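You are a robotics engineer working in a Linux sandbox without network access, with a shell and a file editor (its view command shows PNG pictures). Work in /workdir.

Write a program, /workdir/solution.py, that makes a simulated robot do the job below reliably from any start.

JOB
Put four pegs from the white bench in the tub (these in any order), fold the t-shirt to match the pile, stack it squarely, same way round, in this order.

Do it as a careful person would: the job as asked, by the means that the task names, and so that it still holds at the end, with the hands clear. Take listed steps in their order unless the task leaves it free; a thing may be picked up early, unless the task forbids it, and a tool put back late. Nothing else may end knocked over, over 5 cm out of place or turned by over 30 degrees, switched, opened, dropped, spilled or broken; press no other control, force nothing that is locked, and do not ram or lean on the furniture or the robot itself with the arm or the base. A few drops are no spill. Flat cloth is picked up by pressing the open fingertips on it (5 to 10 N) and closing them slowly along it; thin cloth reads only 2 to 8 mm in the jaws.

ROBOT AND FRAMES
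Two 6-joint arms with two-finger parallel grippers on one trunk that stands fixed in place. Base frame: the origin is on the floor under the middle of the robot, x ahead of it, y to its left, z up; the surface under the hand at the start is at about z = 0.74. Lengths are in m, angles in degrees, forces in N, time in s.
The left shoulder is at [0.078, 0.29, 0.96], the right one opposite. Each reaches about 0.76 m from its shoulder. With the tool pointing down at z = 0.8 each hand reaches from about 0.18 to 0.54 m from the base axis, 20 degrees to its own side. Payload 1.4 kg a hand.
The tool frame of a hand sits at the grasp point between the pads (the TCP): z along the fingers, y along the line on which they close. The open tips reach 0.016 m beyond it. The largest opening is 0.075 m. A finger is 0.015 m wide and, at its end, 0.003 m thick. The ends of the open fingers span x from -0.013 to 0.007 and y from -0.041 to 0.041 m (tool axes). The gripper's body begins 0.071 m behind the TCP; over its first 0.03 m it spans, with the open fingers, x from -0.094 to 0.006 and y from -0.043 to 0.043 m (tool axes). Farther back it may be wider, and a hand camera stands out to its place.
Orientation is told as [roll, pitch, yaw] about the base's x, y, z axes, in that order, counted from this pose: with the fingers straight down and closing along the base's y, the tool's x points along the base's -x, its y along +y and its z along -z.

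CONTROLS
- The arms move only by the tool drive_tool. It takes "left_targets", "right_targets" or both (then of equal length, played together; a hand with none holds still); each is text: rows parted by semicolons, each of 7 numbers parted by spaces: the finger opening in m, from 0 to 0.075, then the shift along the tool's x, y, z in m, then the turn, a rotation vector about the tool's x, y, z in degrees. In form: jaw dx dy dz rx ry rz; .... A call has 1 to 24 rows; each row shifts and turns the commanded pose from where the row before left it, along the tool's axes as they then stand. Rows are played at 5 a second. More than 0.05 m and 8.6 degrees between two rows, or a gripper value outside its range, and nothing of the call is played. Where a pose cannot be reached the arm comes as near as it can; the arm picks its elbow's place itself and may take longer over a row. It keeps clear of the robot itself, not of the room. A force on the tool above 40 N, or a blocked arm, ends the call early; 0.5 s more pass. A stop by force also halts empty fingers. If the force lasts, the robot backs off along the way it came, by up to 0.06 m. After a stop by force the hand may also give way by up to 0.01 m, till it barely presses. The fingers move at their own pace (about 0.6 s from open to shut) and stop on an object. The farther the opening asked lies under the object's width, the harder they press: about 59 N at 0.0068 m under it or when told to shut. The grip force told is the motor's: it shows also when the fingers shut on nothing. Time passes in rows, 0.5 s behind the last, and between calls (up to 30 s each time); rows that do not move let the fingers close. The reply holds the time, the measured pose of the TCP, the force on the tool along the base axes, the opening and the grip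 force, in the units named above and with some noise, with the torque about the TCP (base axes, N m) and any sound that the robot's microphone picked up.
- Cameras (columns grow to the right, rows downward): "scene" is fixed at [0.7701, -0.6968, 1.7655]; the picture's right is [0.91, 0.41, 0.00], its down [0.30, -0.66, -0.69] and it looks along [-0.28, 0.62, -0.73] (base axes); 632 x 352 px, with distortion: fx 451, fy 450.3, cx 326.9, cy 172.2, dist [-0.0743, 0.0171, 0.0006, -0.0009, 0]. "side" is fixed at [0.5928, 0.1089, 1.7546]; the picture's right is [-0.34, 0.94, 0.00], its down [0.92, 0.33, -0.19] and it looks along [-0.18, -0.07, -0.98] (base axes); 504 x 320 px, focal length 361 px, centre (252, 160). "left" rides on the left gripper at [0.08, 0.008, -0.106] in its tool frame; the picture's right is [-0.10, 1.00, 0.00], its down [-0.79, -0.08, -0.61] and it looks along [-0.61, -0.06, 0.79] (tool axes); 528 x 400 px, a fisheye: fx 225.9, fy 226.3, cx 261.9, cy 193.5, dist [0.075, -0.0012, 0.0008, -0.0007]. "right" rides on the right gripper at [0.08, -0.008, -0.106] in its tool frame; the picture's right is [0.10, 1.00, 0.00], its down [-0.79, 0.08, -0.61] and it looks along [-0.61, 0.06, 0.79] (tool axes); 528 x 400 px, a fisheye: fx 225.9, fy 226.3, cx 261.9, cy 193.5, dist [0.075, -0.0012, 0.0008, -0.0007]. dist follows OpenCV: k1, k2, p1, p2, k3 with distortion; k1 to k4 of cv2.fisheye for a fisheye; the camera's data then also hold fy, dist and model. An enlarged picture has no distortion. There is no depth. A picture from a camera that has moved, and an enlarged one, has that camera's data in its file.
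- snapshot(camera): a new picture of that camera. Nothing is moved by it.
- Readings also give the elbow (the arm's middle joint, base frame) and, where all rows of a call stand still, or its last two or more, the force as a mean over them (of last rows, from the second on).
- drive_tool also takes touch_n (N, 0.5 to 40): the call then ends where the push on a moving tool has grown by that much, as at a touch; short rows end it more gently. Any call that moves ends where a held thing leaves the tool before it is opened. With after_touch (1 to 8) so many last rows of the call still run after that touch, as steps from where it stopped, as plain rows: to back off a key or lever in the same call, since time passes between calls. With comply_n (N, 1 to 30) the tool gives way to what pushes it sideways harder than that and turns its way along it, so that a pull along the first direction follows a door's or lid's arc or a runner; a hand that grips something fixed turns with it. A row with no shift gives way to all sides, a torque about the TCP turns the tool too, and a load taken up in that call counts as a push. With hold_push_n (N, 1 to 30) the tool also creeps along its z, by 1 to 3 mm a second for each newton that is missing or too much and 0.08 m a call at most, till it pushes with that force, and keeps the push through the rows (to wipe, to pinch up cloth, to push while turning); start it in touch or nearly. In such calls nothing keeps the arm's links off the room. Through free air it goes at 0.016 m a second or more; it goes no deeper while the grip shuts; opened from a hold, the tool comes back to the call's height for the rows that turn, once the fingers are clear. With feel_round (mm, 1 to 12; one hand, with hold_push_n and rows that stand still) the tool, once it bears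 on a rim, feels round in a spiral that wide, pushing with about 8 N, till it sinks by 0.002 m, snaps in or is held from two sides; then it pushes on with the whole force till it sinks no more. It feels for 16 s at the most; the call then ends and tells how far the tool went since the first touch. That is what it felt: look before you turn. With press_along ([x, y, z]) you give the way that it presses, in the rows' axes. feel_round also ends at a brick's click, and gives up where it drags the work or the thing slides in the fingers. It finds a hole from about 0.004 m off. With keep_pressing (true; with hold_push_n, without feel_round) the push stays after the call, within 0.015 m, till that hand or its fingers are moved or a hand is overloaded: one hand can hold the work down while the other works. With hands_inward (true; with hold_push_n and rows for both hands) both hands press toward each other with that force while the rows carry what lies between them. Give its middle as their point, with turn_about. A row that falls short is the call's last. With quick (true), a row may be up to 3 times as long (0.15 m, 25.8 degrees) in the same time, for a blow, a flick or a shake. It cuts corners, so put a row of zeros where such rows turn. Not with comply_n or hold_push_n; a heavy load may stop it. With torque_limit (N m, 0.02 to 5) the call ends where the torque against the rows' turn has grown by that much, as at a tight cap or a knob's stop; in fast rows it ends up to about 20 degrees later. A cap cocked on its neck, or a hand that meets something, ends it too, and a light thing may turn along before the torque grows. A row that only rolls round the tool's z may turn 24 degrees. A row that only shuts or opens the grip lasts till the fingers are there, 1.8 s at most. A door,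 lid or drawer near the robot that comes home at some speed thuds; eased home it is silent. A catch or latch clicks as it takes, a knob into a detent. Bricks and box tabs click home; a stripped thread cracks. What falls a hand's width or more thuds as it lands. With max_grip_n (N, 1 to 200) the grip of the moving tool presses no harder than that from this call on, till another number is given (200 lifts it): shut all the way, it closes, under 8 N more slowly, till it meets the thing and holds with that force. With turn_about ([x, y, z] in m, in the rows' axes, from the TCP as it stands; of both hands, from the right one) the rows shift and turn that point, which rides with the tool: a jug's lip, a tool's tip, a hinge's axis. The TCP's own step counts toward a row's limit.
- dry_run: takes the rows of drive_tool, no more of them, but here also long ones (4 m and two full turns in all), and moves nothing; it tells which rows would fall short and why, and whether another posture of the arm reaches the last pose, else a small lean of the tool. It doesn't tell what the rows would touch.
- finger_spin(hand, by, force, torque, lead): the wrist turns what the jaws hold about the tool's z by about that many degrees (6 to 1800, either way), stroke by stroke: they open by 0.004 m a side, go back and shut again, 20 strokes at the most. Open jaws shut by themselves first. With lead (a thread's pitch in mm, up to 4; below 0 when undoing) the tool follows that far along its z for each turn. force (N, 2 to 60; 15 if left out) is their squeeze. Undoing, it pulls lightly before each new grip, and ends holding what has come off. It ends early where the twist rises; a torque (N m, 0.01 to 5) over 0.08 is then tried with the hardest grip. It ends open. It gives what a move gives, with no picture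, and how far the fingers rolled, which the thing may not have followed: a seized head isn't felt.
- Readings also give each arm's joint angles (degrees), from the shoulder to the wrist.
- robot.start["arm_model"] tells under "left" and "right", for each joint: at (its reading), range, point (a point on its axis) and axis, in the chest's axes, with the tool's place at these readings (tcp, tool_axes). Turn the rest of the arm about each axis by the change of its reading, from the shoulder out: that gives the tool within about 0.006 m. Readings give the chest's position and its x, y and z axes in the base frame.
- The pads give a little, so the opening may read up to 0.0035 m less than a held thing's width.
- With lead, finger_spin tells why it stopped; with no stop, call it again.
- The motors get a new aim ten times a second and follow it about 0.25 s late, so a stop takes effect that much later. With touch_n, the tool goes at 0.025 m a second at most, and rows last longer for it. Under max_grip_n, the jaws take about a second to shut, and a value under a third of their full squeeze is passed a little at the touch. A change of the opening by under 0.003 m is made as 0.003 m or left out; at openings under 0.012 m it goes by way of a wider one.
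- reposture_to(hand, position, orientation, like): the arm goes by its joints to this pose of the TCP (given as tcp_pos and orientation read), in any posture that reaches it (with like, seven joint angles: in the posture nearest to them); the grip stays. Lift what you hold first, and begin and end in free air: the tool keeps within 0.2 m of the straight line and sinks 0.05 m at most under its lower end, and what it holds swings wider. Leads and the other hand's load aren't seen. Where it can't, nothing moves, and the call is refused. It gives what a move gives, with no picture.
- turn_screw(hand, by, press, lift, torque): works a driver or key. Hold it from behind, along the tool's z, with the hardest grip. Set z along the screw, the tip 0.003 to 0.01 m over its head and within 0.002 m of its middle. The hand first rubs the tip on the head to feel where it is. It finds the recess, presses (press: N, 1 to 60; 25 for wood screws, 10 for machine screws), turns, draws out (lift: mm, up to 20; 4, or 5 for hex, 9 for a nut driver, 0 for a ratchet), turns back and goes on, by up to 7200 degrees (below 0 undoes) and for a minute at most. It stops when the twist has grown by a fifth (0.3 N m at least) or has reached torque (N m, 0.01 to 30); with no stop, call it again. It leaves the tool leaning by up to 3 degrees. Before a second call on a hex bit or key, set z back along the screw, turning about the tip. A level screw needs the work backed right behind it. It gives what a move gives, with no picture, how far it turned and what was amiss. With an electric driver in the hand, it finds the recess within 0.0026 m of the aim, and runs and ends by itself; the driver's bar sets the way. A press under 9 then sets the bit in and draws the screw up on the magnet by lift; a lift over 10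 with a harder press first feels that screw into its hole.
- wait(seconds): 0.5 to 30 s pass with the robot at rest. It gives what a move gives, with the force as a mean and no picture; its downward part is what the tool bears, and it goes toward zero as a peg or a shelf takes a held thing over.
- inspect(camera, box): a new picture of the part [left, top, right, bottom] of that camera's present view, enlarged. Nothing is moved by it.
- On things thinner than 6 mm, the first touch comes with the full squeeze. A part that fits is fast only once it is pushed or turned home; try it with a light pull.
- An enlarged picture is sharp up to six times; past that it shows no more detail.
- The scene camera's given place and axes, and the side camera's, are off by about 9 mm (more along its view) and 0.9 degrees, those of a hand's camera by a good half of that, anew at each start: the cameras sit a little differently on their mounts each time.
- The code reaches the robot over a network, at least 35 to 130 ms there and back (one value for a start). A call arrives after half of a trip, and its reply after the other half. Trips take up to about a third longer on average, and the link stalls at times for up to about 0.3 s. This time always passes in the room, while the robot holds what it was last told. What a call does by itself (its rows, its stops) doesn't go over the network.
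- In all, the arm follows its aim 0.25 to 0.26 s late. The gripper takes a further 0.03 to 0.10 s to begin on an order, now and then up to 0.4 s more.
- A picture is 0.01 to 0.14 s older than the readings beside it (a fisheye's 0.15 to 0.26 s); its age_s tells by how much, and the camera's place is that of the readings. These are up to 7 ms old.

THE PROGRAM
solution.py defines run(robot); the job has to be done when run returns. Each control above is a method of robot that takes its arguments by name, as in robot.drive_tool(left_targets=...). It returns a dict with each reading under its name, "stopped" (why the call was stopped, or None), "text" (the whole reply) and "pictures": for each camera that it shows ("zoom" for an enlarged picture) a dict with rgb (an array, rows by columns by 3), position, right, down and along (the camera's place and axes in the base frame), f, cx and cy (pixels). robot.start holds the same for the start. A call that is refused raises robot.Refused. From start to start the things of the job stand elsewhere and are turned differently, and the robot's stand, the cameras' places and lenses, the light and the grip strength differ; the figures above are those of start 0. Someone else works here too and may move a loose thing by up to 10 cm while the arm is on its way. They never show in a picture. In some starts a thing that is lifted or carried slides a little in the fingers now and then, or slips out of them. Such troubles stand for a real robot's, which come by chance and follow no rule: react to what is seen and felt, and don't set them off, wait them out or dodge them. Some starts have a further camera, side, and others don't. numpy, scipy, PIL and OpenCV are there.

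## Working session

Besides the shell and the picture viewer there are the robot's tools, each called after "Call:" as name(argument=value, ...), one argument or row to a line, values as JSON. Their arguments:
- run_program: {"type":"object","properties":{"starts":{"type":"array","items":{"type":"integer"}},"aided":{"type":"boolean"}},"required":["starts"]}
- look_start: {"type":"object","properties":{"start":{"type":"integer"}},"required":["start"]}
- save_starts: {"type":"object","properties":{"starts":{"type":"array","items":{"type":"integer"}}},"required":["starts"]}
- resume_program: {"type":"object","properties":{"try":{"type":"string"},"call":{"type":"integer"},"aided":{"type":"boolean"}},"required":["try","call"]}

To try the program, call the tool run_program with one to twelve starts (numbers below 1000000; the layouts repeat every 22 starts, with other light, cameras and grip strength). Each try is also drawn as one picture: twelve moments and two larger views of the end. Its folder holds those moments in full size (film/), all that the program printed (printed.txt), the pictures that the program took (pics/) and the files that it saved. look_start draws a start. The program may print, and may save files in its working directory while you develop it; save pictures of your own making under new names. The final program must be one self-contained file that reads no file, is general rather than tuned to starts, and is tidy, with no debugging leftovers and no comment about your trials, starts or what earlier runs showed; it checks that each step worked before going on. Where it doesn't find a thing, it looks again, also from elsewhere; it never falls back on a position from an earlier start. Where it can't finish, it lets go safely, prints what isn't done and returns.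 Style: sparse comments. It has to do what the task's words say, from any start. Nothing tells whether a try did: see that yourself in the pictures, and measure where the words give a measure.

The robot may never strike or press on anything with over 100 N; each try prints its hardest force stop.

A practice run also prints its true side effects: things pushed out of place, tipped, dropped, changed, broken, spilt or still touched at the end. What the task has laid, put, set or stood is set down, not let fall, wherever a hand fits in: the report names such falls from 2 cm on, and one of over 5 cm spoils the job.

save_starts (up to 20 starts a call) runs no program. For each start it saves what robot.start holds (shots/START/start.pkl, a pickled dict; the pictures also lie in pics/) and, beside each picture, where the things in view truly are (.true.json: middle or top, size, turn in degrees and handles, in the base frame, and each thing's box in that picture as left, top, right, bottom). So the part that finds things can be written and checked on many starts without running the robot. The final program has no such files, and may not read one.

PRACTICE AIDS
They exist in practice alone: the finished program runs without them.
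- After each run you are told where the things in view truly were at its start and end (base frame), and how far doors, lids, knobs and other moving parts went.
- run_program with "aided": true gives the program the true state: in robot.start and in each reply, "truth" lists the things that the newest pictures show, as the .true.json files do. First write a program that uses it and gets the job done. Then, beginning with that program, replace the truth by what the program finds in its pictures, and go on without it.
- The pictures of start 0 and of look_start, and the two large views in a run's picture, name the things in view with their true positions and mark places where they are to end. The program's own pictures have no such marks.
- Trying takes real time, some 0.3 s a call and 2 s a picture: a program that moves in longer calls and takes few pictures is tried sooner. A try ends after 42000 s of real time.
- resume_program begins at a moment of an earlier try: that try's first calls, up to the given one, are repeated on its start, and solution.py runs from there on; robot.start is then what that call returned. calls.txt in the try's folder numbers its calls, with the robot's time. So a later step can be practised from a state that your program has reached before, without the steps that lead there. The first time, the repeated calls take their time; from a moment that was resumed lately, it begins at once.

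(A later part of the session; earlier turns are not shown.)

```bash
cd /workdir; cat src/j_stack.py src/k_job.py
```

```text
# ---------------------------------------------------------------- stacking

TOWING = (0.1, 0.008, 0.008)
TOW_INSET = 0.035
# How far the cloth yields before the packet follows: in a long tow, and in a short tug.
TOW_SLACK = 0.014
TUG_SLACK = 0.005
# How far behind the gripped spot the point lies about which a dragged packet turns.
DRAWBAR = 0.16
# A tow turns the packet a little too far, since only that way round can a tug put it right.
OVERTURN = -4.0
PACKET_HEIGHT = 0.015
REFOLD_UNTIL = 620


def trailed(packet, grip, pull):
    """Where a packet gets to when the gripped spot is drawn straight on by so much."""
    askew = np.tan(np.radians(packet.yaw + heading(grip) - heading(pull)) / 2) * np.exp(-norm(pull) / DRAWBAR)
    yaw = heading(pull) + 2 * np.degrees(np.arctan(askew)) - heading(grip)
    return Frame(Frame(packet.world(grip) + pull, yaw).world(-grip), yaw)


def towpath(packet, pile, grip, handles):
    """Places for the gripped spot, and how far the packet has turned at each; it follows like a trailer."""
    headings = way(np.array([packet.yaw, pile.yaw + V.get("over", OVERTURN)]) + heading(grip))
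    first, last = np.array([packet.world(grip), pile.world(grip + TOW_SLACK * unit(grip))]) - DRAWBAR * headings
    lead, trail = norm(last - first) * np.array(handles)[:, None] * headings
    knots, share = [first, first + lead, last - trail, last], np.linspace(0, 1, 200)[:, None]
    axle = sum(weight * share ** k * (1 - share) ** (3 - k) * knots[k] for k, weight in enumerate((1, 3, 3, 1)))
    ahead = unit(np.gradient(axle, axis=0, edge_order=2))
    track = axle + DRAWBAR * ahead
    done = np.r_[0, np.cumsum(norm(np.diff(track, axis=0)))]
    marks = np.searchsorted(done, np.linspace(0, done[-1] - 1e-6, 15))
    return track[marks], wrap(heading(ahead[marks]) - heading(ahead[0]))


def misalignment(packet, pile):
    """How far the packet's corners are from where they would be if it lay squarely on the pile."""
    return abs(pile.local(packet.world(corners_of(PILE_HALF))) - corners_of(PILE_HALF)).max()


def overlaid(outline, pile, packet, half):
    """Shifts the pile and the packet a little, so that the two together make up the outline."""
    spread = np.array([[0.003, 0.003, 1.5], [0.0015, 0.0015, 2.0]])

    def shifted(x):
        return [Frame(frame.world(step[:2]), frame.yaw + step[2]) for frame, step in zip((pile, packet), x.reshape(2, 3) * spread)]

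    def misfit(x):
        outside = np.minimum(*(beyond(outline, frame, size) for frame, size in zip(shifted(x), (PILE_HALF, half)))) / 0.004
        return np.r_[x, np.maximum(outside, np.tanh(outside))]

    return shifted(optimize.least_squares(misfit, np.zeros(6), loss="soft_l1").x)


def roughness(sight, frame, z):
    """How sharply creased the cloth looks between the print, at this frame, and the collar."""
    pixels = sight.project(at(frame.world(Grid((0.06, -0.07), (0.116, 0.06), 0.002).xy), z)).astype(np.float32)
    shade = cv2.GaussianBlur(cv2.remap(sight.colour[1].copy(), pixels, None, cv2.INTER_LINEAR), (0, 0), 1.2)
    return np.percentile(np.hypot(*np.gradient(np.log(shade + 0.01)))[3:-3, 3:-3], 90)


class Stack:
    """Tows the packet by a corner of its fold up onto the pile; it never hangs, so it stays folded."""

    def __init__(self, shirt):
        self.shirt, self.bench, self.body = shirt, shirt.bench, shirt.body
        self.packet = self.half = self.emblem = self.corners = self.pile_before = None
        self.misses = self.pulls = self.lifts = self.refolds = 0
        self.neat = self.square = self.done = False

    def work(self):
        """Looks at the packet and draws it on, until it lies squarely on the pile."""
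        may_refold = self.body.now["time_s"] < V.get("refold", REFOLD_UNTIL)
        if not self.pulls:
            self.size_up()
            if self.emblem and (self.neat and self.misses < 4 or not may_refold):
                return self.pull(self.tows())
            return self.start_over()
        overhang, smooth = self.locate()
        off = misalignment(self.packet, self.bench.pile)
        self.square = smooth and overhang < 0.024 and off < 0.025
        if smooth and self.pulls + self.misses < 7 and max(off, overhang - 0.006) > 0.01 + 0.002 * (self.pulls + self.misses):
            if ways := [*self.tows(), *self.tugs()]:
                return self.pull(ways)
        self.done = self.square or not may_refold or self.lifts > 4
        return None if self.done else self.take_off()

    def start_over(self):
        log("start over")  #DEV
        self.shirt.stage, self.bench.pile_covered, self.neat = "loose", False, False
        self.misses, self.pulls, self.refolds = 0, 0, self.refolds + 1

    def from_above(self, xy, z):
        """The right hand's view from straight above a place, the cloth there, and the prints on it."""
        sight, grid = self.bench.look_down("right", at(xy, z)), Grid(xy - 0.3, xy + 0.3, 0.002)
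        self.bench.sights.append(sight)  #DEV
        blobs = grid.blobs(morph(footprint([sight], "garment", grid, [z - 0.007]) > 0.5, cv2.MORPH_OPEN, 2), 0.015)
        if not blobs:
            raise Failure("there is no cloth where it was seen before")
        cloth = min(blobs, key=lambda blob: norm(grid.xy[blob].mean(0) - xy))
        prints = [Frame(sight.ground(sight.project(at(mark.frame.origin, MARK_HEIGHT["print"])), z), mark.frame.yaw - 90)
                  for mark in sight.marks(["print"])]
        hull = filled(cloth, convex=True)
        for mark in prints:
            cloth |= hull & grid.within(mark, (0.07, 0.11))
        return sight, Shape(grid, hull), grid.outline(filled(morph(cloth, cv2.MORPH_CLOSE, 10))).points, prints

    def size_up(self):
        """Measures the pile and the packet, and whether the packet is neat, face up and of the pile's size."""
        bench = self.bench
        box = squared(self.from_above(bench.pile.origin, PILE_TOP - 0.004)[1], bench.pile.yaw)
        log("pile", bench.pile.origin, bench.pile.yaw, box.frame.origin, box.frame.yaw, box.half)  #DEV
        bench.pile = self.pile_before = box.frame if abs(box.half - PILE_HALF).max() < 0.015 else bench.pile
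        guess = squared(Shape(bench.grid, bench.shirt), 90).frame
        sight, shape, _, prints = self.from_above(guess.origin, BENCH + PACKET_HEIGHT)
        box = squared(shape, guess.yaw)
        mark = next((mark for mark in prints if beyond(mark.origin - PRINT_PLACE * box.frame.axes[0], box.frame, 0.06) < 0), None)
        log("packet", box.frame.origin, box.frame.yaw, box.half, box.excess, box.fill, [(box.frame.local(m.origin), wrap(m.yaw - box.frame.yaw, 180)) for m in prints])  #DEV
        draw(box.frame.world(corners_of(box.half)), "packet", self.bench)  #DEV
        self.emblem, self.neat = None, False
        if mark:
            # A collar that lies turned back opens out on the way, and the packet is then longer by this much.
            extra = max(box.frame.local(mark.origin)[0] - PRINT_PLACE + PILE_HALF[0] - box.half[0], 0)
            self.packet, self.half = Frame(box.frame.world([extra / 2, 0]), box.frame.yaw), box.half + [extra / 2, 0]
            self.emblem = Frame(self.packet.local(mark.origin), np.clip(wrap(mark.yaw - box.frame.yaw, 180), -5, 2))
            self.corners = self.packet.local([shape.corner_near(corner) for corner in box.frame.world(corners_of(box.half)[[2, 1]])])
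            flaws = [*abs(self.half - PILE_HALF) / 0.0125, box.excess / 0.018, (1 - box.fill) / 0.08, abs(self.emblem.origin[1]) / 0.03]
            self.neat = max(flaws) < V.get("lax", 1) + 0.1 * self.refolds
            log("flaws", self.half, np.array(flaws), roughness(sight, Frame(mark.origin, box.frame.yaw), BENCH + PACKET_HEIGHT))  #DEV

    def locate(self):
        """Finds the packet by its print; tells how far any cloth overhangs the pile, and whether the top lies smooth."""
        bench = self.bench
        floor = np.interp(norm(self.packet.origin - bench.pile.origin), [0.1, 0.22], [PILE_TOP, BENCH])
        sight, _, outline, prints = self.from_above((bench.pile if floor == PILE_TOP else self.packet).origin, floor + PACKET_HEIGHT)
        if not prints:
            draw(self.packet.world(corners_of(PILE_HALF)), "lies", self.bench)  #DEV
            return np.inf, False
        mark = min(prints, key=lambda mark: norm(self.packet.local(mark.origin) - self.emblem.origin))
        mark = Frame(mark.origin, self.packet.yaw + wrap(mark.yaw - self.emblem.yaw - self.packet.yaw, 180))
        self.packet = Frame(mark.world(-self.emblem.origin), mark.yaw)
        if floor == PILE_TOP:
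            bench.pile, self.packet = overlaid(outline, self.pile_before, self.packet, self.half)
        log("lies", len(prints), bench.pile.local(self.packet.origin), wrap(self.packet.yaw - bench.pile.yaw), wrap(mark.yaw - bench.pile.yaw), "off", misalignment(self.packet, bench.pile), bench.pile.local(outline).min(0), bench.pile.local(outline).max(0), "pile moved", self.pile_before.local(bench.pile.origin), wrap(bench.pile.yaw - self.pile_before.yaw), "rough", roughness(sight, mark, floor + PACKET_HEIGHT))  #DEV
        draw(self.packet.world(corners_of(self.half)), "lies", self.bench)  #DEV
        return beyond(outline, bench.pile, PILE_HALF).max(), roughness(sight, mark, floor + PACKET_HEIGHT) < 0.072

    def grip(self, corner):
        return corner - (TOW_INSET + 0.006 * min(self.misses, 2)) * unit(np.sign(corner))

    def floor(self, place):
        return BENCH if distance_to(place, self.bench.pile, PILE_HALF) > 0.005 else PILE_TOP + 0.003

    def tows(self):
        """Ways to bring the packet onto the pile from afar, the most gently curved first."""
        grip = self.grip(self.corners[0])
        if norm(self.packet.origin - self.bench.pile.origin) > 0.11:
            for handles in ((0.25, 0.2), (0.15, 0.15), (0.1, 0.1), (0.05, 0.06)):
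                yield grip, *towpath(self.packet, self.bench.pile, grip, handles)

    def tugs(self):
        """Straight pulls outward at either corner of the fold that square the packet up, the better one first."""
        pile, packet, options = self.bench.pile, self.packet, []
        for grip in map(self.grip, self.corners):
            pulls = way(packet.yaw + heading(grip) + np.arange(-60, 61, 15)) * np.geomspace(0.004, 0.12, 24)[:, None, None]
            pull = min(pulls.reshape(-1, 2), key=lambda pull: misalignment(trailed(packet, grip, pull), pile))
            end, start = trailed(packet, grip, pull), packet.world(grip)
            if misalignment(end, pile) < misalignment(packet, pile) - 0.004:
                options.append((misalignment(end, pile), grip, np.linspace(start, start + pull + TUG_SLACK * unit(pull), 3),
                                np.linspace(0, wrap(end.yaw - packet.yaw), 3)))
        log("tugs", [(o[0], o[1], self.packet.local(o[2][-1]) - o[1]) for o in options])  #DEV
        return [option[1:] for option in sorted(options, key=lambda option: option[0])]

    def pull(self, ways):
        """Draws the packet along the first of these ways that the right hand can follow."""
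        pile = self.bench.pile
        self.misses += 1
        for grip, track, turns in ways:
            pinch = Pinch(track[0], self.packet.yaw + heading(np.sign(grip)))
            heights = np.interp(distance_to(track[:-1], pile, PILE_HALF), [0.05, 0.12], [PILE_TOP + 0.028, BENCH + 0.018])
            course = leaving(at(track, np.r_[heights, PILE_TOP + 0.015])[:, None], 0.015 * way(pinch.outward + turns[-1]))
            hold = Hold(self.body, [pinch], course, ["right"], np.r_[turns, turns[-1], turns[-1]], LEVEL, TOWING,
                        self.floor(track[0]), TOW_INSET)
            log("tow", hold.plan and hold.plan.cost, grip, pile.local(track[[0, -1]]).tolist(), turns[-1], hold.plan and wrap(yaw_of(hold.plan.poses["right"][-3]) - hold.twist[0]))  #DEV
            if hold.plan:
                draw(self.packet.world(corners_of(PILE_HALF))); draw(np.array(course)[:, 0], "tow", self.bench)  #DEV
                hold.pinch(TWO_LAYERS)
                self.misses, self.pulls, self.square, self.bench.pile_covered = 0, self.pulls + 1, False, True
                arrived = hold.lift().take(hold.plan, 0, -3, speed=0.18 if len(track) > 3 else 0.06).attempt()
                reached = np.argmin(norm(track - hold.tips()[0, :2]))
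                yaw = self.packet.yaw + turns[reached]
                self.packet = Frame(Frame(track[reached], yaw).world(-grip), yaw)
                if not arrived:
                    raise Failure("the pull at the folded shirt was cut short")
                return hold.release(Move(self.body), hold.plan)
        raise Failure("the right hand cannot draw the shirt squarely onto the pile")

    def take_off(self):
        """Lifts a shirt that does not lie right off the pile, to be folded again."""
        grip = self.packet.world(self.grip(self.corners[1]) * (0.8 - 0.3 * (self.lifts % 3)))
        self.lifts += 1
        course = leaving([at([grip], BENCH + 0.3), at([(0.45, -0.05)], BENCH + 0.25), at([(0.42, 0.1)], BENCH + 0.03)])
        hold = easiest(Hold(self.body, [Pinch(grip, self.body.arm["right"].bearing(grip) + spin)], course, ["right"],
                            floor=self.floor(grip), inset=0.042) for spin in (70, 90, 110))
        draw([grip], "take off", self.bench)  #DEV
        hold.pinch()
        self.start_over()
        hold.release(hold.lift().take(hold.plan, 0, -3, speed=0.25), hold.plan)
# ---------------------------------------------------------------- the job

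PEGS = 4
SPREAD_UNTIL = 820


class Job:
    """Chooses each step by what the last look at the bench shows, so that a step that failed is made up for."""

    def __init__(self, robot):
        self.body = Body(robot)
        self.bench = Bench(self.body)
        self.pegs, self.shirt = Pegs(self.bench), Shirt(self.bench)
        self.stack = Stack(self.shirt)
        self.tries, self.trouble = Counter(), "it did not come out right"

    def work(self):
        """The steps that are due, in their order, each with how often it may be taken."""
        bench, pegs, shirt = self.bench, self.pegs, self.shirt
        if not bench.eyes.errors:
            yield bench.get_bearings, 2
        if not (bench.tub and bench.pile) or bench.shirt is None and not bench.pile_covered:
            yield bench.search, 4
        if bench.tub and (pegs.stored < PEGS or not self.tries[shirt.work]):
            if bench.find_pegs():
                yield pegs.store_one, 18
            elif pegs.stored < PEGS:
                yield bench.search, 1
        if bench.pile and (bench.shirt is not None or bench.pile_covered) and not self.stack.done:
            if bench.tub and pegs.tub_in_the_way():
                yield pegs.set_tub_aside, 5
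            if not in_time(self): return  #DEV
            if shirt.stage == "packet":
                yield self.stack.work, 24
            elif shirt.stage != "loose" or self.body.now["time_s"] < SPREAD_UNTIL:
                yield shirt.work, 48

    def tidying(self):
        if not self.pegs.tub_is_home():
            yield (self.pegs.return_tub, 6) if self.bench.tub else (self.bench.search, 5)

    def attempt(self, step):
        try:
            step()
        except Exception as trouble:
            log("FAIL", trouble if isinstance(trouble, Failure) else traceback.format_exc())  #DEV
            self.trouble = trouble
            with contextlib.suppress(Failure):
                self.body.let_go()

    def carry_out(self, steps):
        while step := next((step for step, limit in steps() if self.tries[step] < limit), None):
            self.tries[step] += 1
            log("STEP", step.__qualname__, self.shirt.stage); checkpoint(self)  #DEV
            self.attempt(step)
            if step != self.bench.search:
                self.attempt(self.bench.survey)

    def undone(self):
        if self.bench.pegs or self.pegs.stored < PEGS:
            yield "only %d pegs are known to be in the tub" % min(self.pegs.stored, PEGS - len(self.bench.pegs))
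        if not self.stack.neat:
            yield "the t-shirt is not neatly folded"
        if not self.stack.square:
            yield "the t-shirt does not lie squarely on the pile"
        if not self.pegs.tub_is_home():
            yield "the tub is not back in its place"


def run(robot):
    robot = Spy(robot)  #DEV
    job = Job(robot)
    prepare(job)  #DEV
    job.carry_out(job.work)
    job.carry_out(job.tidying)
    job.body.park()
    undone = "; ".join(job.undone())
    finish(job, undone)  #DEV
    print("Not done: %s. Last trouble: %s." % (undone, job.trouble) if undone else "The job is done.")
```

```bash
cd /workdir; cat src/h_hold.py src/i_shirt.py
```

```text
# ---------------------------------------------------------------- holding cloth

ARM_LENGTH = 0.732
PINCH_SWEEP = 0.018
PINCH_DEPTH = 0.002
PINCH_PRESS = 5.0
ONE_LAYER = 0.001
TWO_LAYERS = 0.002


class Miss(Failure):
    """A step failed before it had changed anything."""


def swivel(places):
    """How far the line between two hands is turned from straight across."""
    return wrap(heading(places[0] - places[1]) - 90) if len(places) > 1 else 0.0


def abreast(xy, z, span, turned=0.0):
    """Places for the two hands on either side of a point."""
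    return at(np.asarray(xy) + np.outer([0.5, -0.5], span * way(90 + turned)), np.asarray(z, float))


def outstretched(body, y, z):
    """The farthest places ahead at which the two hands can hold cloth."""
    bases, (offset, height) = np.array([body.arm[h].base for h in HANDS]), body.arm["left"].shoulder
    radius = offset + np.sqrt(ARM_LENGTH ** 2 - (z - height) ** 2)
    return at(np.c_[bases[:, 0] + np.sqrt(radius ** 2 - (y - bases[:, 1]) ** 2), y], z)


def arc(first, last, height, count=6):
    """A course over a bow of this height."""
    angles = np.linspace(0, np.pi, count + 1)[1:]
    return [first + (last - first) * (1 - np.cos(a)) / 2 + np.outer(height, UP) * np.sin(a) for a in angles]


def leaving(course, wipe=0.0):
    """Adds the way off the cloth; a level stroke first wipes the pinched edge flat."""
    step = at(wipe, 0.004) if np.any(wipe) else UP * 0.05
    return [*course, course[-1] + step, course[-1] + step + UP * 0.08]


class Hold:
    """A pinch on the cloth by one hand or both. Each step of a course has a place for each hand's fingertips."""

    def __init__(self, body, pinches, course, hands=HANDS, turns=0.0, firm=LEVEL, guide=LOOSE, floor=BENCH, inset=INSET):
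        points, outward = (np.array(column, float) for column in zip(*pinches))
        jaw = inset + PINCH_SWEEP
        self.body, self.hands, self.jaw, self.twist, self.plan = body, hands, jaw, outward - 90 - swivel(points), None
        ahead = [(places, turned, guide, SUPPLE) for places, turned in zip(course, np.broadcast_to(turns, len(course)))]
        for first, flips in ((-1, (0, 180)), (0, (0,))):
            closing = way(self.twist + 90 + swivel(points))
            spots = points + closing * jaw / 2 * np.clip(1.5 * (closing * way(outward)).sum(1, keepdims=True), -1, 1)
            steps = [(at(spots, floor + 0.11), 0, LOOSE, SUPPLE), (at(spots, floor + 0.026), 0, LOOSE, STIFF),
                     (at(spots, floor - PINCH_DEPTH), 0, firm, RIGID), (at(points, floor - PINCH_DEPTH), 0, LOOSE, RIGID)]
            plan = self.through(steps + ahead[first:], jaw, flips)
            if not plan:
                return
            self.twist = np.array([yaw_of(plan.poses[h][2]) for h in hands]) - swivel(points)
        self.approach, self.plan = (Plan(plan.cost, {h: plan.poses[h][part] for h in hands}) for part in np.s_[:4, 4:])

    def through(self, steps, jaw, flips=(0,)):
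        return self.body.plan({h: [Station(places[i], self.twist[i] + swivel(places) + turned, firm, tie)
                                   for places, turned, firm, tie in steps] for i, h in enumerate(self.hands)}, jaw, flips)

    def onward(self, course):
        """A plan for a further course, from where the hands are."""
        present = np.array([yaw_of(self.body.row[h]) for h in self.hands]) - swivel(self.tips())
        self.twist = present + np.clip(wrap(self.twist - present), -25, 25)
        plan = self.through([(places, 0, LOOSE, SUPPLE) for places in course], 0.03)
        if not plan:
            raise Failure("the hands cannot carry the cloth there")
        return plan

    def tips(self):
        return np.array([self.body.tip(h) for h in self.hands])

    def gripping(self, least=ONE_LAYER):
        return (np.array([self.body.width(h) for h in self.hands]) > least).all()

    def pinch(self, least=ONE_LAYER):
        """Presses the inner finger on the cloth, and sweeps the edge up against it with the outer one."""
        body, plan = self.body, self.approach
        move = Move(body).begin(plan, self.jaw).take(plan, 1, speed=0.25).take(plan, 2, speed=0.07)
        done = move.pause(1).press(self.hands, V.get("press", PINCH_PRESS) + body.urge, 2).take(plan, 3, speed=0.028, jaw=0).attempt()
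        log("pinched", self.tips().tolist(), [body.width(h) for h in self.hands], [body.force(h)[2] for h in self.hands])  #DEV
        held("pinch")  #DEV
        if not self.gripping():
            body.urge = min(body.urge + 1.5, 4.5)
        if not (done and self.gripping(least)):
            raise Miss("the fingers did not get hold of the cloth")

    def lift(self):
        return Move(self.body).press(self.hands, 0)

    def release(self, move, plan):
        """Ends a movement by opening the fingers and leaving by the last two stations of its plan."""
        move.pause(1).grip(self.hands, 0.028, 2).pause(1).take(plan, -2, speed=0.14).take(plan, -1, speed=0.3).park().play()


def easiest(holds):
    holds = [hold for hold in holds if hold.plan]
    log("easiest", [hold.plan.cost for hold in holds])  #DEV
    if not holds:
        raise Miss("the hands cannot reach the cloth there")
    return min(holds, key=lambda hold: hold.plan.cost)
# ---------------------------------------------------------------- spreading and folding

HANG = np.array([0.47, 1.23])
WIDEST = 0.54
WIPE = 0.03
HEM_SWIVEL = -8.0
# Where a side fold is held: so far along the hem from its corner, and along the shoulder from the neck.
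CREASE_GRIPS = np.array([0.047, 0.074])
# With one side folded in: how far the other hem corner, neck point and sleeve tip lie from the crease, and the leeway.
FROM_CREASE = np.array([[0.268, 0.158, 0.36], [0.026, 0.023, 0.032]])
FOLDED_WIDTH = 0.203


class Shirt:
    """Takes the shirt from loose, through one side and both sides folded in, to a packet."""

    def __init__(self, bench):
        self.bench, self.body = bench, bench.body
        self.stage, self.heaped, self.held = "loose", True, None
        self.grips, self.prints = CREASE_GRIPS, [0]
        self.misses = self.creases = 0
        self.dice = np.random.default_rng(0)

    def work(self):
        """One step, chosen by how the shirt lies after the last one."""
        shape, stage = Shape(self.bench.grid, self.bench.shirt), self.stage
        self.stage, self.heaped = "loose", bool(shape.area < 0.045)
        self.prints.append(self.print_area())
        try:
            if stage == "one side" and (found := self.one_side_in(shape)):
                self.fold_far_side(shape, *found)
            elif stage == "strip" and (found := self.strip(shape)):
                self.fold_in_half(shape, found)
            else:
                self.spread(shape)
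            self.misses = 0
        except Miss:
            self.misses = (self.misses + 1) % 5
            self.stage = stage if self.misses < 3 else "loose"
            self.prints.pop()
            raise

    def lane(self, creased):
        """The y on which the shirt is laid out, between the pile and the tub."""
        return np.clip(self.bench.pile.world(corners_of(PILE_HALF))[:, 1].max() + 0.3, V.get("lane", -0.04) * creased, 0.05)

    def print_area(self):
        grid = Grid((0.2, -0.4), (0.85, 0.4), 0.005)
        white, ochre = (footprint(self.bench.sights, colour, grid, [BENCH + 0.008]) for colour in ("white", "ochre"))
        inner = self.bench.grid.sample(morph(self.bench.shirt, cv2.MORPH_ERODE, 5), grid.xy) > 0.5
        return ((white + ochre > 0.5) & inner).sum() * grid.step ** 2

    def just_held(self, pair):
        return self.held is not None and norm(pair[:, None] - self.held).min(1).max() < 0.075

    def inset(self):
        """How far inside the edge the cloth is pinched; deeper after each miss, and on a heap."""
        return INSET + 0.008 * min(self.misses + self.heaped, 2)

    def choices(self, shape):
        """Kinds of hold with the pinches for the left and the right hand, the most telling first."""
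        inset, patient = self.inset(), self.misses < 3
        for side in shape.sides():
            if side.sense < 0 and not self.just_held(side.hem[:1]) and self.creases < 8 and patient:
                pair = [point_on(line, grip) for line, grip in zip(side[1:], self.grips)]
                yield "crease", [Pinch(a - inset * unit(a - b), heading(a - b)) for a, b in (pair, pair[::-1])]
        pairs = [("hem", pair) for pair in shape.hems() if not self.just_held(pair) and patient]
        if not pairs and self.held is not None and 0.26 < norm(self.held[0] - self.held[1]) < 0.38 and shape.shoulders_away():
            corner = shape.corner_near(self.held[1])
            for inward, reach in ((0, 0.675), (0.02, 0.665), (0.04, 0.655), (0.06, 0.635)):
                hem = min(shape.points, key=lambda point: norm(point - corner - [0, inward]))
                shoulder = min(shape.points[norm(shape.points - self.body.arm["right"].base) < reach],
                               key=lambda point: norm(Frame(corner, HEM_SWIVEL).local(point) - [0.44, 0.07]))
                yield "side", [shape.pinch(hem, inset), shape.pinch(shoulder, inset)]
        pairs += [("sleeves", pair) for _, pair in sorted(shape.sleeves(), key=lambda sleeve: sleeve[0])
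                  if not self.just_held(pair) and patient and not self.heaped]
        doubt = 0.03 * (1 + self.misses)
        edges = sorted(shape.edges(), key=lambda edge: 0.25 * self.just_held(edge[1]) - self.dice.normal(edge[0], doubt))
        for kind, pair in pairs + [("any", pair) for _, pair in edges[:12]]:
            for order in sorted((1, -1), key=lambda order: abs(swivel(pair[::order]))):
                yield kind, [shape.pinch(corner, inset) for corner in pair[::order]]

    def spread(self, shape):
        """Takes the shirt at two places, lets it hang from them and lays it out.

        Held on the line of a side fold, that side hangs down double and lands folded over the shirt."""
        for kind, pinches in self.choices(shape):
            points, outward = (np.array(column) for column in zip(*pinches))
            if abs(swivel(points)) > 125 or not self.bench.is_free(np.vstack([points, points + INSET * way(outward)])):
                continue
            span = min(norm(points[0] - points[1]) + 0.004, WIDEST)
            place = np.array([HANG[0], self.lane(kind == "crease")])
            height, taut = (1.17, max(span, 0.415)) if kind == "crease" else (HANG[1], span)
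            course = [at(points, BENCH + 0.1), abreast((points.mean(0) + place) / 2, 1.02, span, swivel(points) / 2),
                      abreast(place, height, taut)]
            hold = Hold(self.body, pinches, course, inset=self.inset())
            log("choice", kind, points.tolist(), hold.plan and hold.plan.cost)  #DEV
            if hold.plan:
                draw(points, kind, self.bench)  #DEV
                hold.pinch([TWO_LAYERS if kind == "crease" and self.misses < 2 else ONE_LAYER, ONE_LAYER])
                self.held, self.creases = None, (self.creases + 1) * (kind == "crease")
                hold.lift().take(hold.plan, 0, speed=0.25).take(hold.plan, 1, 2, speed=0.4).play()
                span = self.stretch(hold, place, height, taut)
                held("hang")  #DEV
                self.stage = "one side" if kind == "crease" else "loose"
                return self.lay_out(hold, span, place[1], kind == "crease")
        return self.fetch(shape)

    def fetch(self, shape):
        """Brings a shirt that both hands cannot reach at once to the middle of the bench."""
        for hand in sorted(HANDS, key=lambda h: norm(shape.cells.mean(0) - self.body.arm[h].base)):
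            goal = np.array([0.45, -0.1 * SIGN[hand]])
            for point in sorted(shape.points[::5], key=lambda point: norm(point - goal) + self.dice.normal(0, 0.02)):
                pinch = shape.pinch(point, self.inset())
                course = leaving([at([pinch.point], BENCH + 0.2), at([goal], BENCH + 0.15), at([goal], BENCH + 0.03)])
                if self.bench.is_free([point]) and (hold := Hold(self.body, [pinch], course, [hand], inset=0.042)).plan:
                    draw([pinch.point, goal], "fetch", self.bench)  #DEV
                    hold.pinch()
                    self.held = None
                    return hold.release(hold.lift().take(hold.plan, 0, -3, speed=0.3), hold.plan)
        raise Failure("the shirt is out of reach")

    def stretch(self, hold, place, height, span):
        """Parts the hands until they lag behind, which shows that the cloth is taut; tells that span."""
        while True:
            reached = norm(np.subtract(*hold.tips()))
            log("stretch", span, reached)  #DEV
            if span - reached > 0.016 or span >= WIDEST or not hold.gripping():
                return reached - V.get("ease", 0.3) * max(span - reached, 0)
            span += np.interp(span - reached, [0.004, 0.012], [0.06, 0.03])
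            Move(self.body).take(hold.onward([abreast(place, height, span)]), 0).play()

    def lay_out(self, hold, span, lane, creased):
        """Lets the shirt hang still at arm's length, and lays it down while drawing back."""
        height, slope, turned = 1.15, (0.25, 0.18), 0
        if span < 0.42 and not creased:
            height, slope, turned = (1.22, (0.11, 0.035), HEM_SWIVEL) if span < 0.36 else (1.26, (0.09, 0.04), 0)
        farthest = outstretched(self.body, abreast([0, lane], 0, span, turned)[:, 1], height)
        frame = Frame((0, lane), turned)
        frame = Frame((frame.local(farthest)[:, 0].min() / frame.axes[0, 0], lane), turned)
        end = max(self.bench.near(lane + np.array([-0.23, 0.23])).max() + 0.04, V.get("near", 0.325) if creased else 0.305) - span / 2 * frame.axes[0, 1]
        end = (end - frame.origin[0]) / frame.axes[0, 0]
        course = [abreast(frame.world([x, 0]), z, span, turned)
                  for x, z in ((0, height), (-slope[0], height - slope[1]), (end + 0.06, BENCH + 0.07), (end, BENCH + 0.02))]
        plan = hold.onward(leaving(course, V.get("wipe", WIPE) * creased * unit(course[-1] - course[-1][::-1])[:, :2]))
        self.held = course[-1][:, :2]
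        move = Move(self.body).take(plan, 0, speed=0.45).pause(V.get("pause", 3))
        hold.release(move.take(plan, 1, 2, speed=V.get("speed", 0.4)).take(plan, 3, speed=0.2), plan)

    def one_side_in(self, shape):
        """A frame along the crease, and the open side, if the shirt lies face down with the other side neatly in."""
        side = next((side for side in shape.sides() if side.sense < 0), None)
        if not side:
            return None
        marks = np.array([side.hem[0], side.shoulder[0], side.shoulder[-1]])
        frame = Frame(marks[0], heading(marks[0] - marks[1]) + 13)
        edge = frame.local(shape.points)
        edge = edge[(edge[:, 1] > 0.18) & (abs(edge[:, 0] + 0.215) < 0.17)]
        if len(edge) < 20 or abs(frame.yaw - 90) > 30:
            return None
        slope, offset = np.polyfit(*edge.T, 1)
        frame = Frame(frame.world([0, offset]), frame.yaw + heading([1, slope]))
        (along, across), marks = frame.local(shape.cells).T, frame.local(marks)
        off, band = -marks[:, 1] - FROM_CREASE[0], along[abs(across + 0.045) < 0.02]
        self.grips = np.clip(self.grips + np.clip(off[:2], -0.015, 0.015) * [0.3, -0.4], CREASE_GRIPS - 0.01, CREASE_GRIPS + 0.01)
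        square = abs([band.max(), band.min()] - marks[:2, 0]).max() < 0.027 and np.ptp(band) > 0.435
        face_down = self.prints[-1] < min(0.0006, self.prints[-2] / 2)
        log("one side", off, [band.max(), band.min()] - marks[:2, 0], np.ptp(band), self.prints[-2:])  #DEV
        return (frame, side) if face_down and square and (abs(off) < FROM_CREASE[1]).all() else None

    def fold_far_side(self, shape, frame, side):
        pinches = [shape.pinch(shape.corner_near(place), self.inset()) for place in (side.hem[0], side.shoulder[-1])]
        grips = frame.local([pinch.point for pinch in pinches])
        crease = np.maximum(-FOLDED_WIDTH, frame.local([side.hem[0], side.shoulder[0]])[:, 1] + [0.052, -0.06])
        ends = np.c_[grips[:, 0], 2 * crease - grips[:, 1] - V.get("allow", [0.01, 0.04])]
        first, last = at(frame.world(grips), BENCH + 0.005), at(frame.world(ends), BENCH + np.array([0.022, 0.028]))
        draw(frame.world([[0, 0], [-.46, 0], [-.46, crease[1]], [0, crease[0]]]))  #DEV
        self.fold("strip", self.folds(pinches, arc(first, last, 0.35 * norm(last - first)), LEVEL, self.inset()))

    def folds(self, pinches, course, firm, inset):
        """The holds by which the hands, one way round or the other, can follow the course of a fold."""
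        draw([pinch.point for pinch in pinches], "fold", self.bench)  #DEV
        course = np.array(leaving(course, V.get("wipe", WIPE) * unit((course[-1] - course[0])[:, :2])))
        holds = [Hold(self.body, pinches[::order], course[:, ::order], firm=firm, inset=inset)
                 for order in (1, -1) if abs(swivel(course[0, ::order])) < 125]
        return [hold for hold in holds if hold.plan]

    def fold(self, stage, holds):
        hold = easiest(holds)
        hold.pinch()
        self.stage = stage
        hold.release(hold.lift().take(hold.plan, 0, -3, speed=0.24), hold.plan)

    def strip(self, shape):
        box = squared(shape, 90)
        log("strip", box.frame.origin, box.frame.yaw, box.half, box.excess, box.fill)  #DEV
        return box if (abs(box.half - [0.222, PILE_HALF[1]]) < [0.03, 0.028]).all() and box.excess < 0.04 else None

    def fold_in_half(self, shape, strip):
        """Lays the shoulders over onto the hem."""
        frame, inset = strip.frame, self.inset() + V.get("deeper", 0.008)
        along, across = frame.local(shape.cells).T
        edges = np.percentile(across[abs(along + strip.half[0] - 0.05) < 0.015], [99, 1])
        for margin, splay, firm in ((0.02, V.get("splay", 25), SQUARE), (0.035, 25, SQUARE), (0.02, 0, LEVEL), (0.035, 0, LEVEL)):
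            sides = edges + [-margin, margin]
            points = np.array([shape.edge_on(Frame(frame.world([0, side]), frame.yaw + 180)) for side in sides]) + inset * frame.axes[0]
            ends = np.c_[V.get("half", -0.033) - frame.local(points)[:, 0], 1.06 * sides - 0.06 * sides.mean()]
            pinches = [Pinch(point, frame.yaw + 180 + turned) for point, turned in zip(points, (-splay, splay))]
            draw(frame.world(corners_of(strip.half)))  #DEV
            if holds := self.folds(pinches, arc(at(points, BENCH + 0.005), at(frame.world(ends), BENCH + 0.032), [0.125] * 2), firm, inset):
                break
        self.fold("packet", holds)
```

```bash
cd /workdir; cat src/c_body.py
```

```text
# ---------------------------------------------------------------- motion

# How firmly a hand's yaw, lean and sideways tilt are held to the wish, per degree.
LOOSE = (0.004, 0.008, 0.008)
LEVEL = (0.03, 0.02, 0.6)
SQUARE = (0.1, 0.02, 0.3)
SUPPLE = (0.04, 0.025, 0.025)
STIFF = (0.2, 0.1, 0.1)
RIGID = (0.6, 0.6, 0.6)
PARK = np.array([26.0, -32, 66, 83, 70, 83])
TRUNK_HALF = np.array([0.167, 0.42])
TRUNK_HEIGHTS = (0.82, 0.86)

# A place for the fingertips, with the yaw and slant wished there and the tie to the station before.
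Station = namedtuple("Station", "tip yaw firm tie slant", defaults=(LOOSE, SUPPLE, (0, 0)))
Plan = namedtuple("Plan", "cost poses")
Row = namedtuple("Row", "pos axes jaw press", defaults=(0,))


def tool_axes(angles):
    yaw, lean, tilt = np.moveaxis(np.asarray(angles, float), -1, 0)
    return turn(UP * yaw[..., None]) @ turn(np.stack([tilt, -lean, 0 * yaw], -1)) @ DOWNWARD


def tip_of(pose):
    return pose[0] + TIP * pose[1][:, 2]


def yaw_of(pose):
    return heading(pose[1][:, 1]) - 90


def apart(a, b):
    """For each ball of a, its gap to the nearest ball of b."""
    p, q = a[..., :3], np.swapaxes(b[..., :3], -1, -2)
    squares = (p * p).sum(-1)[..., None] + (q * q).sum(-2)[..., None, :] - 2 * p @ q
    return (np.sqrt(np.maximum(squares, 0)) - b[..., None, :, 3]).min(-1) - a[..., 3]


def strain_of(slack, softness):
    """Grows smoothly as a limit is neared."""
    excess = (2 - slack) / softness
    return 0.6 * (np.log1p(np.exp(np.clip(excess, -12, 12))) + np.maximum(excess - 12, 0))


def off_box(balls, frame, half, low, high):
    """The gap between each ball and an upright box."""
    x, y, z, radius = np.moveaxis(balls, -1, 0)
    (c, s), dx, dy = frame.axes[0], x - frame.origin[0], y - frame.origin[1]
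    off = np.array([abs(c * dx + s * dy) - half[0], abs(c * dy - s * dx) - half[1], np.maximum(low - z, z - high)])
    return np.sqrt((np.maximum(off, 0) ** 2).sum(0)) + np.minimum(off.max(0), 0) - radius


def off_trunk(balls, arm):
    """The gap between each ball of an arm and the trunk, its post, or the arm's own shoulder."""
    middle, is_hand = Frame((0, 0), 0), np.arange(balls.shape[-2]) > 9
    shoulder = off_box(balls, Frame(arm.base, 0), (0.05, 0.06), TRUNK_HEIGHTS[1], 1.0)
    return np.min([off_box(balls, middle, TRUNK_HALF, *TRUNK_HEIGHTS), off_box(balls, middle, (0.04, 0.04), 0.9, 2.0),
                   np.where(is_hand, shoulder, 1)], 0)


class Room:
    """What the arms have to keep clear of: the bench, the wall on the left, and upright boxes."""

    def __init__(self):
        self.wall, self.boxes = 0.47, {}

    def clearance(self, balls):
        _, y, z, radius = np.moveaxis(balls, -1, 0)
        pressed_in = np.maximum(BENCH - (z - radius)[..., -2:].min(-1, keepdims=True), 0)
        return np.min([z + pressed_in - BENCH - radius, self.wall - y - radius,
                       *(off_box(balls, *box) for box in self.boxes.values())], 0)


class Body:
    """The two arms: where they truly are, and how they can get to other places."""

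    def __init__(self, robot):
        self.robot = robot
        self.now = robot.start
        self.room = Room()
        chest = np.array(self.now["chest position"], float)
        self.arm, self.model = ({h: Arm(h, self.now["arm_model"][h], chest) for h in HANDS} for _ in range(2))
        self.order = {h: self.reading(h) for h in HANDS}
        self.row = {h: Row(*self.pose(h), OPEN) for h in HANDS}
        self.aim = {h: self.joints(h) for h in HANDS}
        self.picked_at = dict(self.row)
        self.unsure, self.caution, self.urge = set(), 0.0, 0.0

    def reading(self, hand):
        angles = self.now[hand + "_orientation"]
        return (np.array(self.now[hand + "_tcp_pos"], float),
                Rotation.from_euler("xyz", angles, degrees=True).as_matrix() @ DOWNWARD)

    def joints(self, hand):
        return self.model[hand].solve(*self.reading(hand))[0]

    def pose(self, hand):
        return self.arm[hand].forward(self.joints(hand))

    def tip(self, hand):
        return tip_of(self.pose(hand))

    def width(self, hand):
        return self.now[hand + "_gripper_width"]

    def force(self, hand):
        return np.array(self.now[hand + "_contact_force"], float)

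    def call(self, control, **arguments):
        try:
            self.now = {**self.now, **getattr(self.robot, control)(**arguments)}
        except self.robot.Refused as refusal:
            raise Failure("the robot refused a call (%s)" % refusal) from refusal

    def gaps(self, joints, jaws):
        """For each arm named, the room that its balls leave to the other arm, the trunk and the things around."""
        balls = {h: self.arm[h].balls(joints[h] if h in joints else PARK, jaws[h]) for h in HANDS}
        return {h: (apart(balls[h], balls[OTHER[h]]) - self.caution, off_trunk(balls[h], self.arm[h]) - self.caution,
                    self.room.clearance(balls[h])) for h in joints}

    def slack(self, hands, tips, angles, jaw):
        """How far these poses are from every limit; one unit is a degree or 2 mm."""
        axes = tool_axes(angles)
        solved = {h: self.arm[h].solve(tips[:, i] - TIP * axes[..., i, :, 2], axes[..., i, :, :])
                  for i, h in enumerate(hands)}
        parts = [room - 3 for _, room in solved.values()]
        for other, trunk, around in self.gaps({h: q for h, (q, _) in solved.items()}, dict.fromkeys(HANDS, jaw)).values():
            parts += [(other[..., :-4] - 0.016) * 500, (trunk - 0.002) * 500, (around[..., :-4] - 0.005) * 500]
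        return np.concatenate(parts, -1)

    def first_guesses(self, hand, stations, flips):
        """Wished and trial angles of one hand, for each way round that it may be turned."""
        arm, tips = self.arm[hand], np.array([s.tip for s in stations])
        out, leans = arm.bearing(tips), np.arange(5.0, 110, 5)[:, None]
        for flip in flips:
            yaw = np.array([s.yaw for s in stations], float)
            off = wrap((yaw - out).mean() + flip)
            yaw += off - (yaw - out).mean()
            if abs(off) < 125 or len(flips) == 1:
                start = out + np.clip(yaw - out, -100, 100)
                trial = np.dstack([start + 0 * leans, leans[..., None] * way(out - start)])
                axes = tool_axes(trial)
                room = arm.solve(tips - TIP * axes[..., 2], axes)[1].min(-1)
                slants = [Frame((0, 0), angle).local(s.slant) for angle, s in zip(yaw, stations)]
                yield np.c_[yaw, slants], trial[np.minimum(room, 7).argmax(0), np.arange(len(yaw))]

    def plan(self, paths, jaw=0.05, flips=(0, 180)):
        """Poses through the stations of each hand, the other being parked; None if there are none."""
        hands = list(paths)
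        tips, firm, tie = (np.stack([[s[k] for s in paths[h]] for h in hands], 1).astype(float) for k in (0, 2, 3))
        if max(norm(tips[:, i, :2] - self.arm[h].base).max() for i, h in enumerate(hands)) > 0.76:
            return None
        guesses = list(itertools.product(*(self.first_guesses(h, paths[h], flips) for h in hands)))
        count, size = len(tips), 3 * len(hands)
        wish, x = np.array(guesses).transpose(2, 0, 3, 1, 4).reshape(2, -1, count * size)
        steps = tie.reshape(-1, 1)[size:] * (np.eye(count * size)[size:] - np.eye(count * size)[:-size])
        spring = np.diag(firm.ravel() ** 2) + steps.T @ steps
        nudges = np.vstack([np.zeros(size), 0.1 * np.eye(size)]).reshape(-1, 1, 1, len(hands), 3)
        best, lowest = None, np.full(len(x), np.inf)
        for stride in np.geomspace(22, 1.5, 20):
            slack = self.slack(hands, tips, x.reshape(-1, count, len(hands), 3) + nudges, jaw)
            strain = strain_of(slack, max(stride / 4, 1))
            pull = (x - wish) @ spring
            cost = (pull * (x - wish)).sum(1) + (strain_of(slack[0], 1) ** 2).sum((1, 2))
            for k in np.flatnonzero(slack[0].min((1, 2)) > -0.5):
                if best is None or cost[k] < best[0]:
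                    best = cost[k], x[k].copy()
            slope = (strain[1:] - strain[0]).transpose(1, 2, 0, 3) / 0.1
            matrix = np.tile(spring + 2e-4 * np.eye(count * size), (len(x), 1, 1))
            for k in range(count):
                part = slice(k * size, (k + 1) * size)
                matrix[:, part, part] += slope[:, k] @ np.swapaxes(slope[:, k], 1, 2)
            step = np.linalg.solve(matrix, (pull + apply(slope, strain[0]).reshape(len(x), -1))[..., None])[..., 0]
            x = x - step * np.minimum(1, stride / (abs(step).max(1, keepdims=True) + 1e-9))
            lowest = np.minimum(lowest, cost)
            going = (abs(step).max(1) > 0.7) & ((stride > 10) | (lowest < 3 * (best[0] if best else 100) + 5))
            x, wish, lowest = x[going], wish[going], lowest[going]
            if not len(x):
                break
        if best is None or best[0] > 150:
            return None
        axes = tool_axes(best[1].reshape(count, -1, 3))
        return Plan(best[0], {h: list(zip(tips[:, i] - TIP * axes[:, i, :, 2], axes[:, i]))
                              for i, h in enumerate(hands)})

    def drive(self, rows, **options):
        """One call with rows for one hand or both; tells whether all of them ran."""
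        order, last, aim = dict(self.order), dict(self.row), dict(self.aim)
        for hand, path in rows.items():
            arm, text = self.arm[hand], []
            aims = arm.solve(np.array([row.pos for row in path]), np.array([row.axes for row in path]))[0]
            aims = np.clip(aims, arm.range[:, 0] + 1, arm.range[:, 1] - 1)
            leads = [row.press * arm.pressing(q) if row.press else 0 * q for row, q in zip(path, aims)]
            for pos, axes, row in zip(*self.model[hand].forward(aims + leads), path):
                last_pos, last_axes = order[hand]
                shift, spin = last_axes.T @ (pos - last_pos), turn_of(last_axes.T @ axes)
                if norm(shift) > 0.0499 or norm(spin) > 8.55:
                    options["quick"] = True
                if last[hand].jaw and not row.jaw:
                    self.picked_at[hand] = row
                order[hand], last[hand] = (pos, axes), row
                text.append(" ".join("%.5f" % v for v in (row.jaw, *shift, *spin)))
            aim[hand] = aims[-1]
            _S[hand] = aims  #DEV
            options[hand + "_targets"] = "; ".join(text)
        self.call("drive_tool", **options)
        self.order, self.row, self.aim = order, last, aim
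        short = "out of reach" in self.now["text"]
        if short:
            self.unsure |= set(rows)
        if "would meet" in self.now["text"] or "near the" in (self.now["stopped"] or ""):
            self.caution = min(self.caution + 0.003, 0.009)
        if self.now["stopped"] or short:
            log("cut", [(h, self.joints(h), self.arm[h].bias, len(_S[h]), _S[h].round(1).tolist()) for h in rows])  #DEV
            for hand in rows:
                self.stand(hand, self.reading(hand))
            return False
        return True

    def stand(self, hand, pose):
        self.order[hand], self.aim[hand] = pose, self.model[hand].solve(*pose)[0]
        shut = self.now[hand + "_grasp_force"] > 10 and self.width(hand) < 0.025
        self.row[hand] = self.row[hand]._replace(jaw=0 if shut else np.clip(self.width(hand), 0.004, OPEN), press=0)

    def let_go(self):
        """Sets down whatever the hands hold, opens them and draws them clear."""
        holding = [h for h in HANDS if not self.row[h].jaw and self.width(h) > 0.0008]
        if any(self.pose(h)[0][2] > self.picked_at[h].pos[2] + 0.095 for h in holding):
            middle = len(holding) > 1 and self.plan({h: [Station([0.4, 0.11 * SIGN[h], BENCH + 0.05], 0)] for h in HANDS})
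            back = Plan(0, {h: [(self.picked_at[h].pos + 0.05 * UP, self.picked_at[h].axes)] for h in holding})
            with contextlib.suppress(Failure):
                Move(self).begin(middle or back).attempt()
        move = Move(self).press(holding, 0)
        move.follow({h: [(at(move.last(h).pos, self.picked_at[h].pos[2] + 0.004), move.last(h).axes)] for h in holding}) \
            .attempt(touch_n=12)
        low = [h for h in HANDS if self.tip(h)[2] < BENCH + 0.12 or not self.row[h].jaw]
        move = Move(self).press(low, 0).grip(low, 0.03).pause(2)
        move.follow({h: [(pos + [np.clip(0.4 - pos[0], -0.02, 0.03), 0, 0.08], axes)]
                     for h in low for pos, axes, _, _ in [move.last(h)]}, 0.2).attempt(max_grip_n=200)

    def park(self):
        """Takes both hands up and back, where they hide nothing and see the whole bench."""
        for _ in range(3):
            with contextlib.suppress(Failure):
                if Move(self).park().attempt():
                    break
        else:
            self.unsure = set(HANDS)
        for hand in sorted(self.unsure):
            pos, axes = self.model[hand].forward(PARK)
            angles = Rotation.from_matrix(axes @ DOWNWARD).as_euler("xyz", degrees=True)
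            with contextlib.suppress(Failure):
                self.call("reposture_to", hand=hand, position=pos.tolist(), orientation=angles.tolist(),
                          like=np.insert(PARK, 2, 0).tolist())
                self.stand(hand, self.reading(hand) if self.now["stopped"] else (pos, axes))
                self.unsure.remove(hand)


class Move:
    """Collects the rows of a movement of one hand or both, and plays them."""

    def __init__(self, body):
        self.body = body
        self.rows = {h: [Row(*body.arm[h].forward(body.aim[h]), *body.row[h][2:])] for h in HANDS}
        self.moving = set()

    def last(self, hand):
        return self.rows[hand][-1]

    def add(self, rows):
        self.moving |= set(rows)
        count = max(map(len, rows.values()), default=0)
        for hand in HANDS:
            self.rows[hand] += rows.get(hand, [self.last(hand)] * count)
        return self

    def follow(self, paths, speed=0.25, jaw=None):
        """Straight lines through the poses of each hand, kept in step; the fingers go to an opening meanwhile."""
        if not paths:
            return self
        first = {h: self.last(h) for h in paths}
        pos, axes = ({h: np.array([p[k] for p in [first[h], *path]]) for h, path in paths.items()} for k in (0, 1))
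        spins = {h: turn_of(np.swapaxes(a[:-1], 1, 2) @ a[1:]) for h, a in axes.items()}
        opening = {h: 0 if jaw is None else jaw - first[h].jaw for h in paths}
        effort = np.max([np.maximum(np.maximum(norm(np.diff(pos[h], axis=0)), abs(opening[h]) / 2) * 5 / speed,
                                    norm(spins[h]) / min(8 + 40 * speed, 24)) for h in paths], 0)
        done = np.r_[0, np.cumsum(effort + 1e-9)]
        shares = np.linspace(0, 1, max(int(done[-1] + 0.97), 1) + 1)[1:]
        marks = np.interp(shares * done[-1], done, np.arange(len(done)))
        legs = np.minimum(marks.astype(int), len(effort) - 1)
        return self.add({h: [Row(pos[h][k] + part * (pos[h][k + 1] - pos[h][k]), axes[h][k] @ turn(part * spins[h][k]),
                                 first[h].jaw + share * opening[h], first[h].press)
                             for k, part, share in zip(legs, marks - legs, shares)] for h in paths})

    def take(self, plan, first, last=None, speed=0.25, jaw=None):
        """Follows a plan from one of its stations to another."""
        last = first if last is None else last
        return self.follow({h: p[first:last + 1 or None] for h, p in plan.poses.items()}, speed, jaw)

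    def grip(self, hands, jaw, rows=1):
        """Works the fingers over so many rows; the slight jiggle keeps these rows short."""
        shares = np.linspace(0, 1, rows + 1)[1:]
        return self.add({h: [Row(pos + UP * 2e-4 * (k % 2 - 0.5), axes, was + (jaw - was) * share, press)
                             for k, share in enumerate(shares)] for h in hands for pos, axes, was, press in [self.last(h)]})

    def press(self, hands, force, rows=1):
        """Changes the force with which the fingertips bear on what is under them."""
        return self.add({h: [self.last(h)._replace(press=press) for press in np.linspace(self.last(h).press, force, rows + 1)[1:]]
                         for h in hands})

    def pause(self, rows):
        return self.add({h: [self.last(h)] * rows for h in self.moving})

    def swing(self, goals, jaws=()):
        """Takes the hands by their joints to these joint angles, bending round what is in the way."""
        body, share = self.body, np.linspace(0, 1, 21)[:, None]
        first = {h: body.arm[h].solve(*self.last(h)[:2])[0] for h in HANDS}
        jaws = {h: jaws[h] if h in jaws else self.last(h).jaw for h in HANDS}
        goals = {h: q for h, q in goals.items() if abs(q - first[h]).max() > 0.3 or jaws[h] != self.last(h).jaw}
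        if not goals:
            return self
        dice, best = np.random.default_rng(0), (-np.inf, None)
        for sizes in (np.zeros(5), np.linspace(4, 20, 25), np.linspace(15, 45, 50)):
            ways, stagger = dict(first), np.resize([0, 0.25, -0.25, 0.5, -0.5], (len(sizes), 1, 1)) * (len(goals) - 1)
            for h, goal in goals.items():
                done = np.clip((share - np.maximum(SIGN[h] * stagger, 0)) / (1 - abs(stagger)), 0, 1)
                bulge = dice.normal([-0.2, -0.5, 0, -0.2, 0, 0], [0.6, 0.4, 0.6, 0.6, 0.4, 0.4], (len(sizes), 1, 6))
                ways[h] = first[h] + (goal - first[h]) * done + bulge * sizes[:, None, None] * np.sin(np.pi * done)
                ways[h] = np.clip(ways[h], body.arm[h].range[:, 0] + [1, 1, 8, 1, 1, 1], body.arm[h].range[:, 1] - 1)
            gaps = body.gaps(ways, jaws)
            ahead = [body.arm[h].outreach(ways[h])[..., None] - 0.03 for h in goals]
            gaps = np.concatenate([gap for h in goals for gap in gaps[h]] + ahead, -1)
            grown = 0.1 * np.maximum(share - abs(stagger), 0)
            need = np.minimum(np.minimum(gaps[:, :1] + grown, gaps[:, -1:] + grown[:, ::-1]), 0.035)
            spare = np.minimum((gaps - need).min((1, 2)) + 0.012, 0)
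            if spare.max() > best[0]:
                best = spare.max(), {h: ways[h][spare.argmax()] for h in goals}
            if best[0] >= 0:
                break
        if sizes[0] > 10: log("swing", best[0])  #DEV
        if best[0] < -0.02:
            raise Failure("there is no clear way for the arm")
        effort = 1e-9
        for h, q in best[1].items():
            pos, axes = body.arm[h].forward(q)
            spins = turn_of(np.swapaxes(axes[:-1], 1, 2) @ axes[1:])
            room = norm(np.maximum(abs(pos[1:]) - [*TRUNK_HALF, TRUNK_HEIGHTS[1]], 0))
            stride = np.interp(room - 5 * body.caution, [0.08, 0.18], [0.04, 0.12])
            effort = np.maximum(effort, np.max([norm(np.diff(pos, axis=0)) / stride, norm(spins) / 22,
                                                abs(np.diff(q, axis=0)).max(1) / 20], 0))
        done = np.r_[0, np.cumsum(effort)]
        pace = np.r_[0.6, np.ones(max(int(np.ceil(done[-1] - 1.5)), 0)), 0.65, 0.25]
        marks = np.cumsum(pace) * done[-1] / pace.sum()
        return self.add({h: [Row(*pose, jaws[h]) for pose in zip(*body.arm[h].forward(
            np.array([np.interp(marks, done, column) for column in q.T]).T))] for h, q in best[1].items()})

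    def begin(self, plan, jaw=None, station=0):
        """Swings to a station of a plan, and parks the hand that has no part in it."""
        return self.swing({h: self.body.arm[h].solve(*plan.poses[h][station])[0] if h in plan.poses else PARK
                           for h in HANDS}, {h: jaw for h in plan.poses if jaw is not None})

    def park(self):
        return self.swing(dict.fromkeys(HANDS, PARK), {h: 0.015 for h in HANDS if self.last(h).jaw}).pause(1)

    def attempt(self, **options):
        count = len(self.rows["left"]) - 1
        return not count or all(self.body.drive({h: [self.rows[h][k] for k in part] for h in self.moving}, **options)
                                for part in np.array_split(np.arange(1, count + 1), -(-count // 24)))

    def play(self, **options):
        if not self.attempt(**options):
            raise Failure("a movement was stopped (%s)" % (self.body.now["stopped"] or "out of reach"))
```

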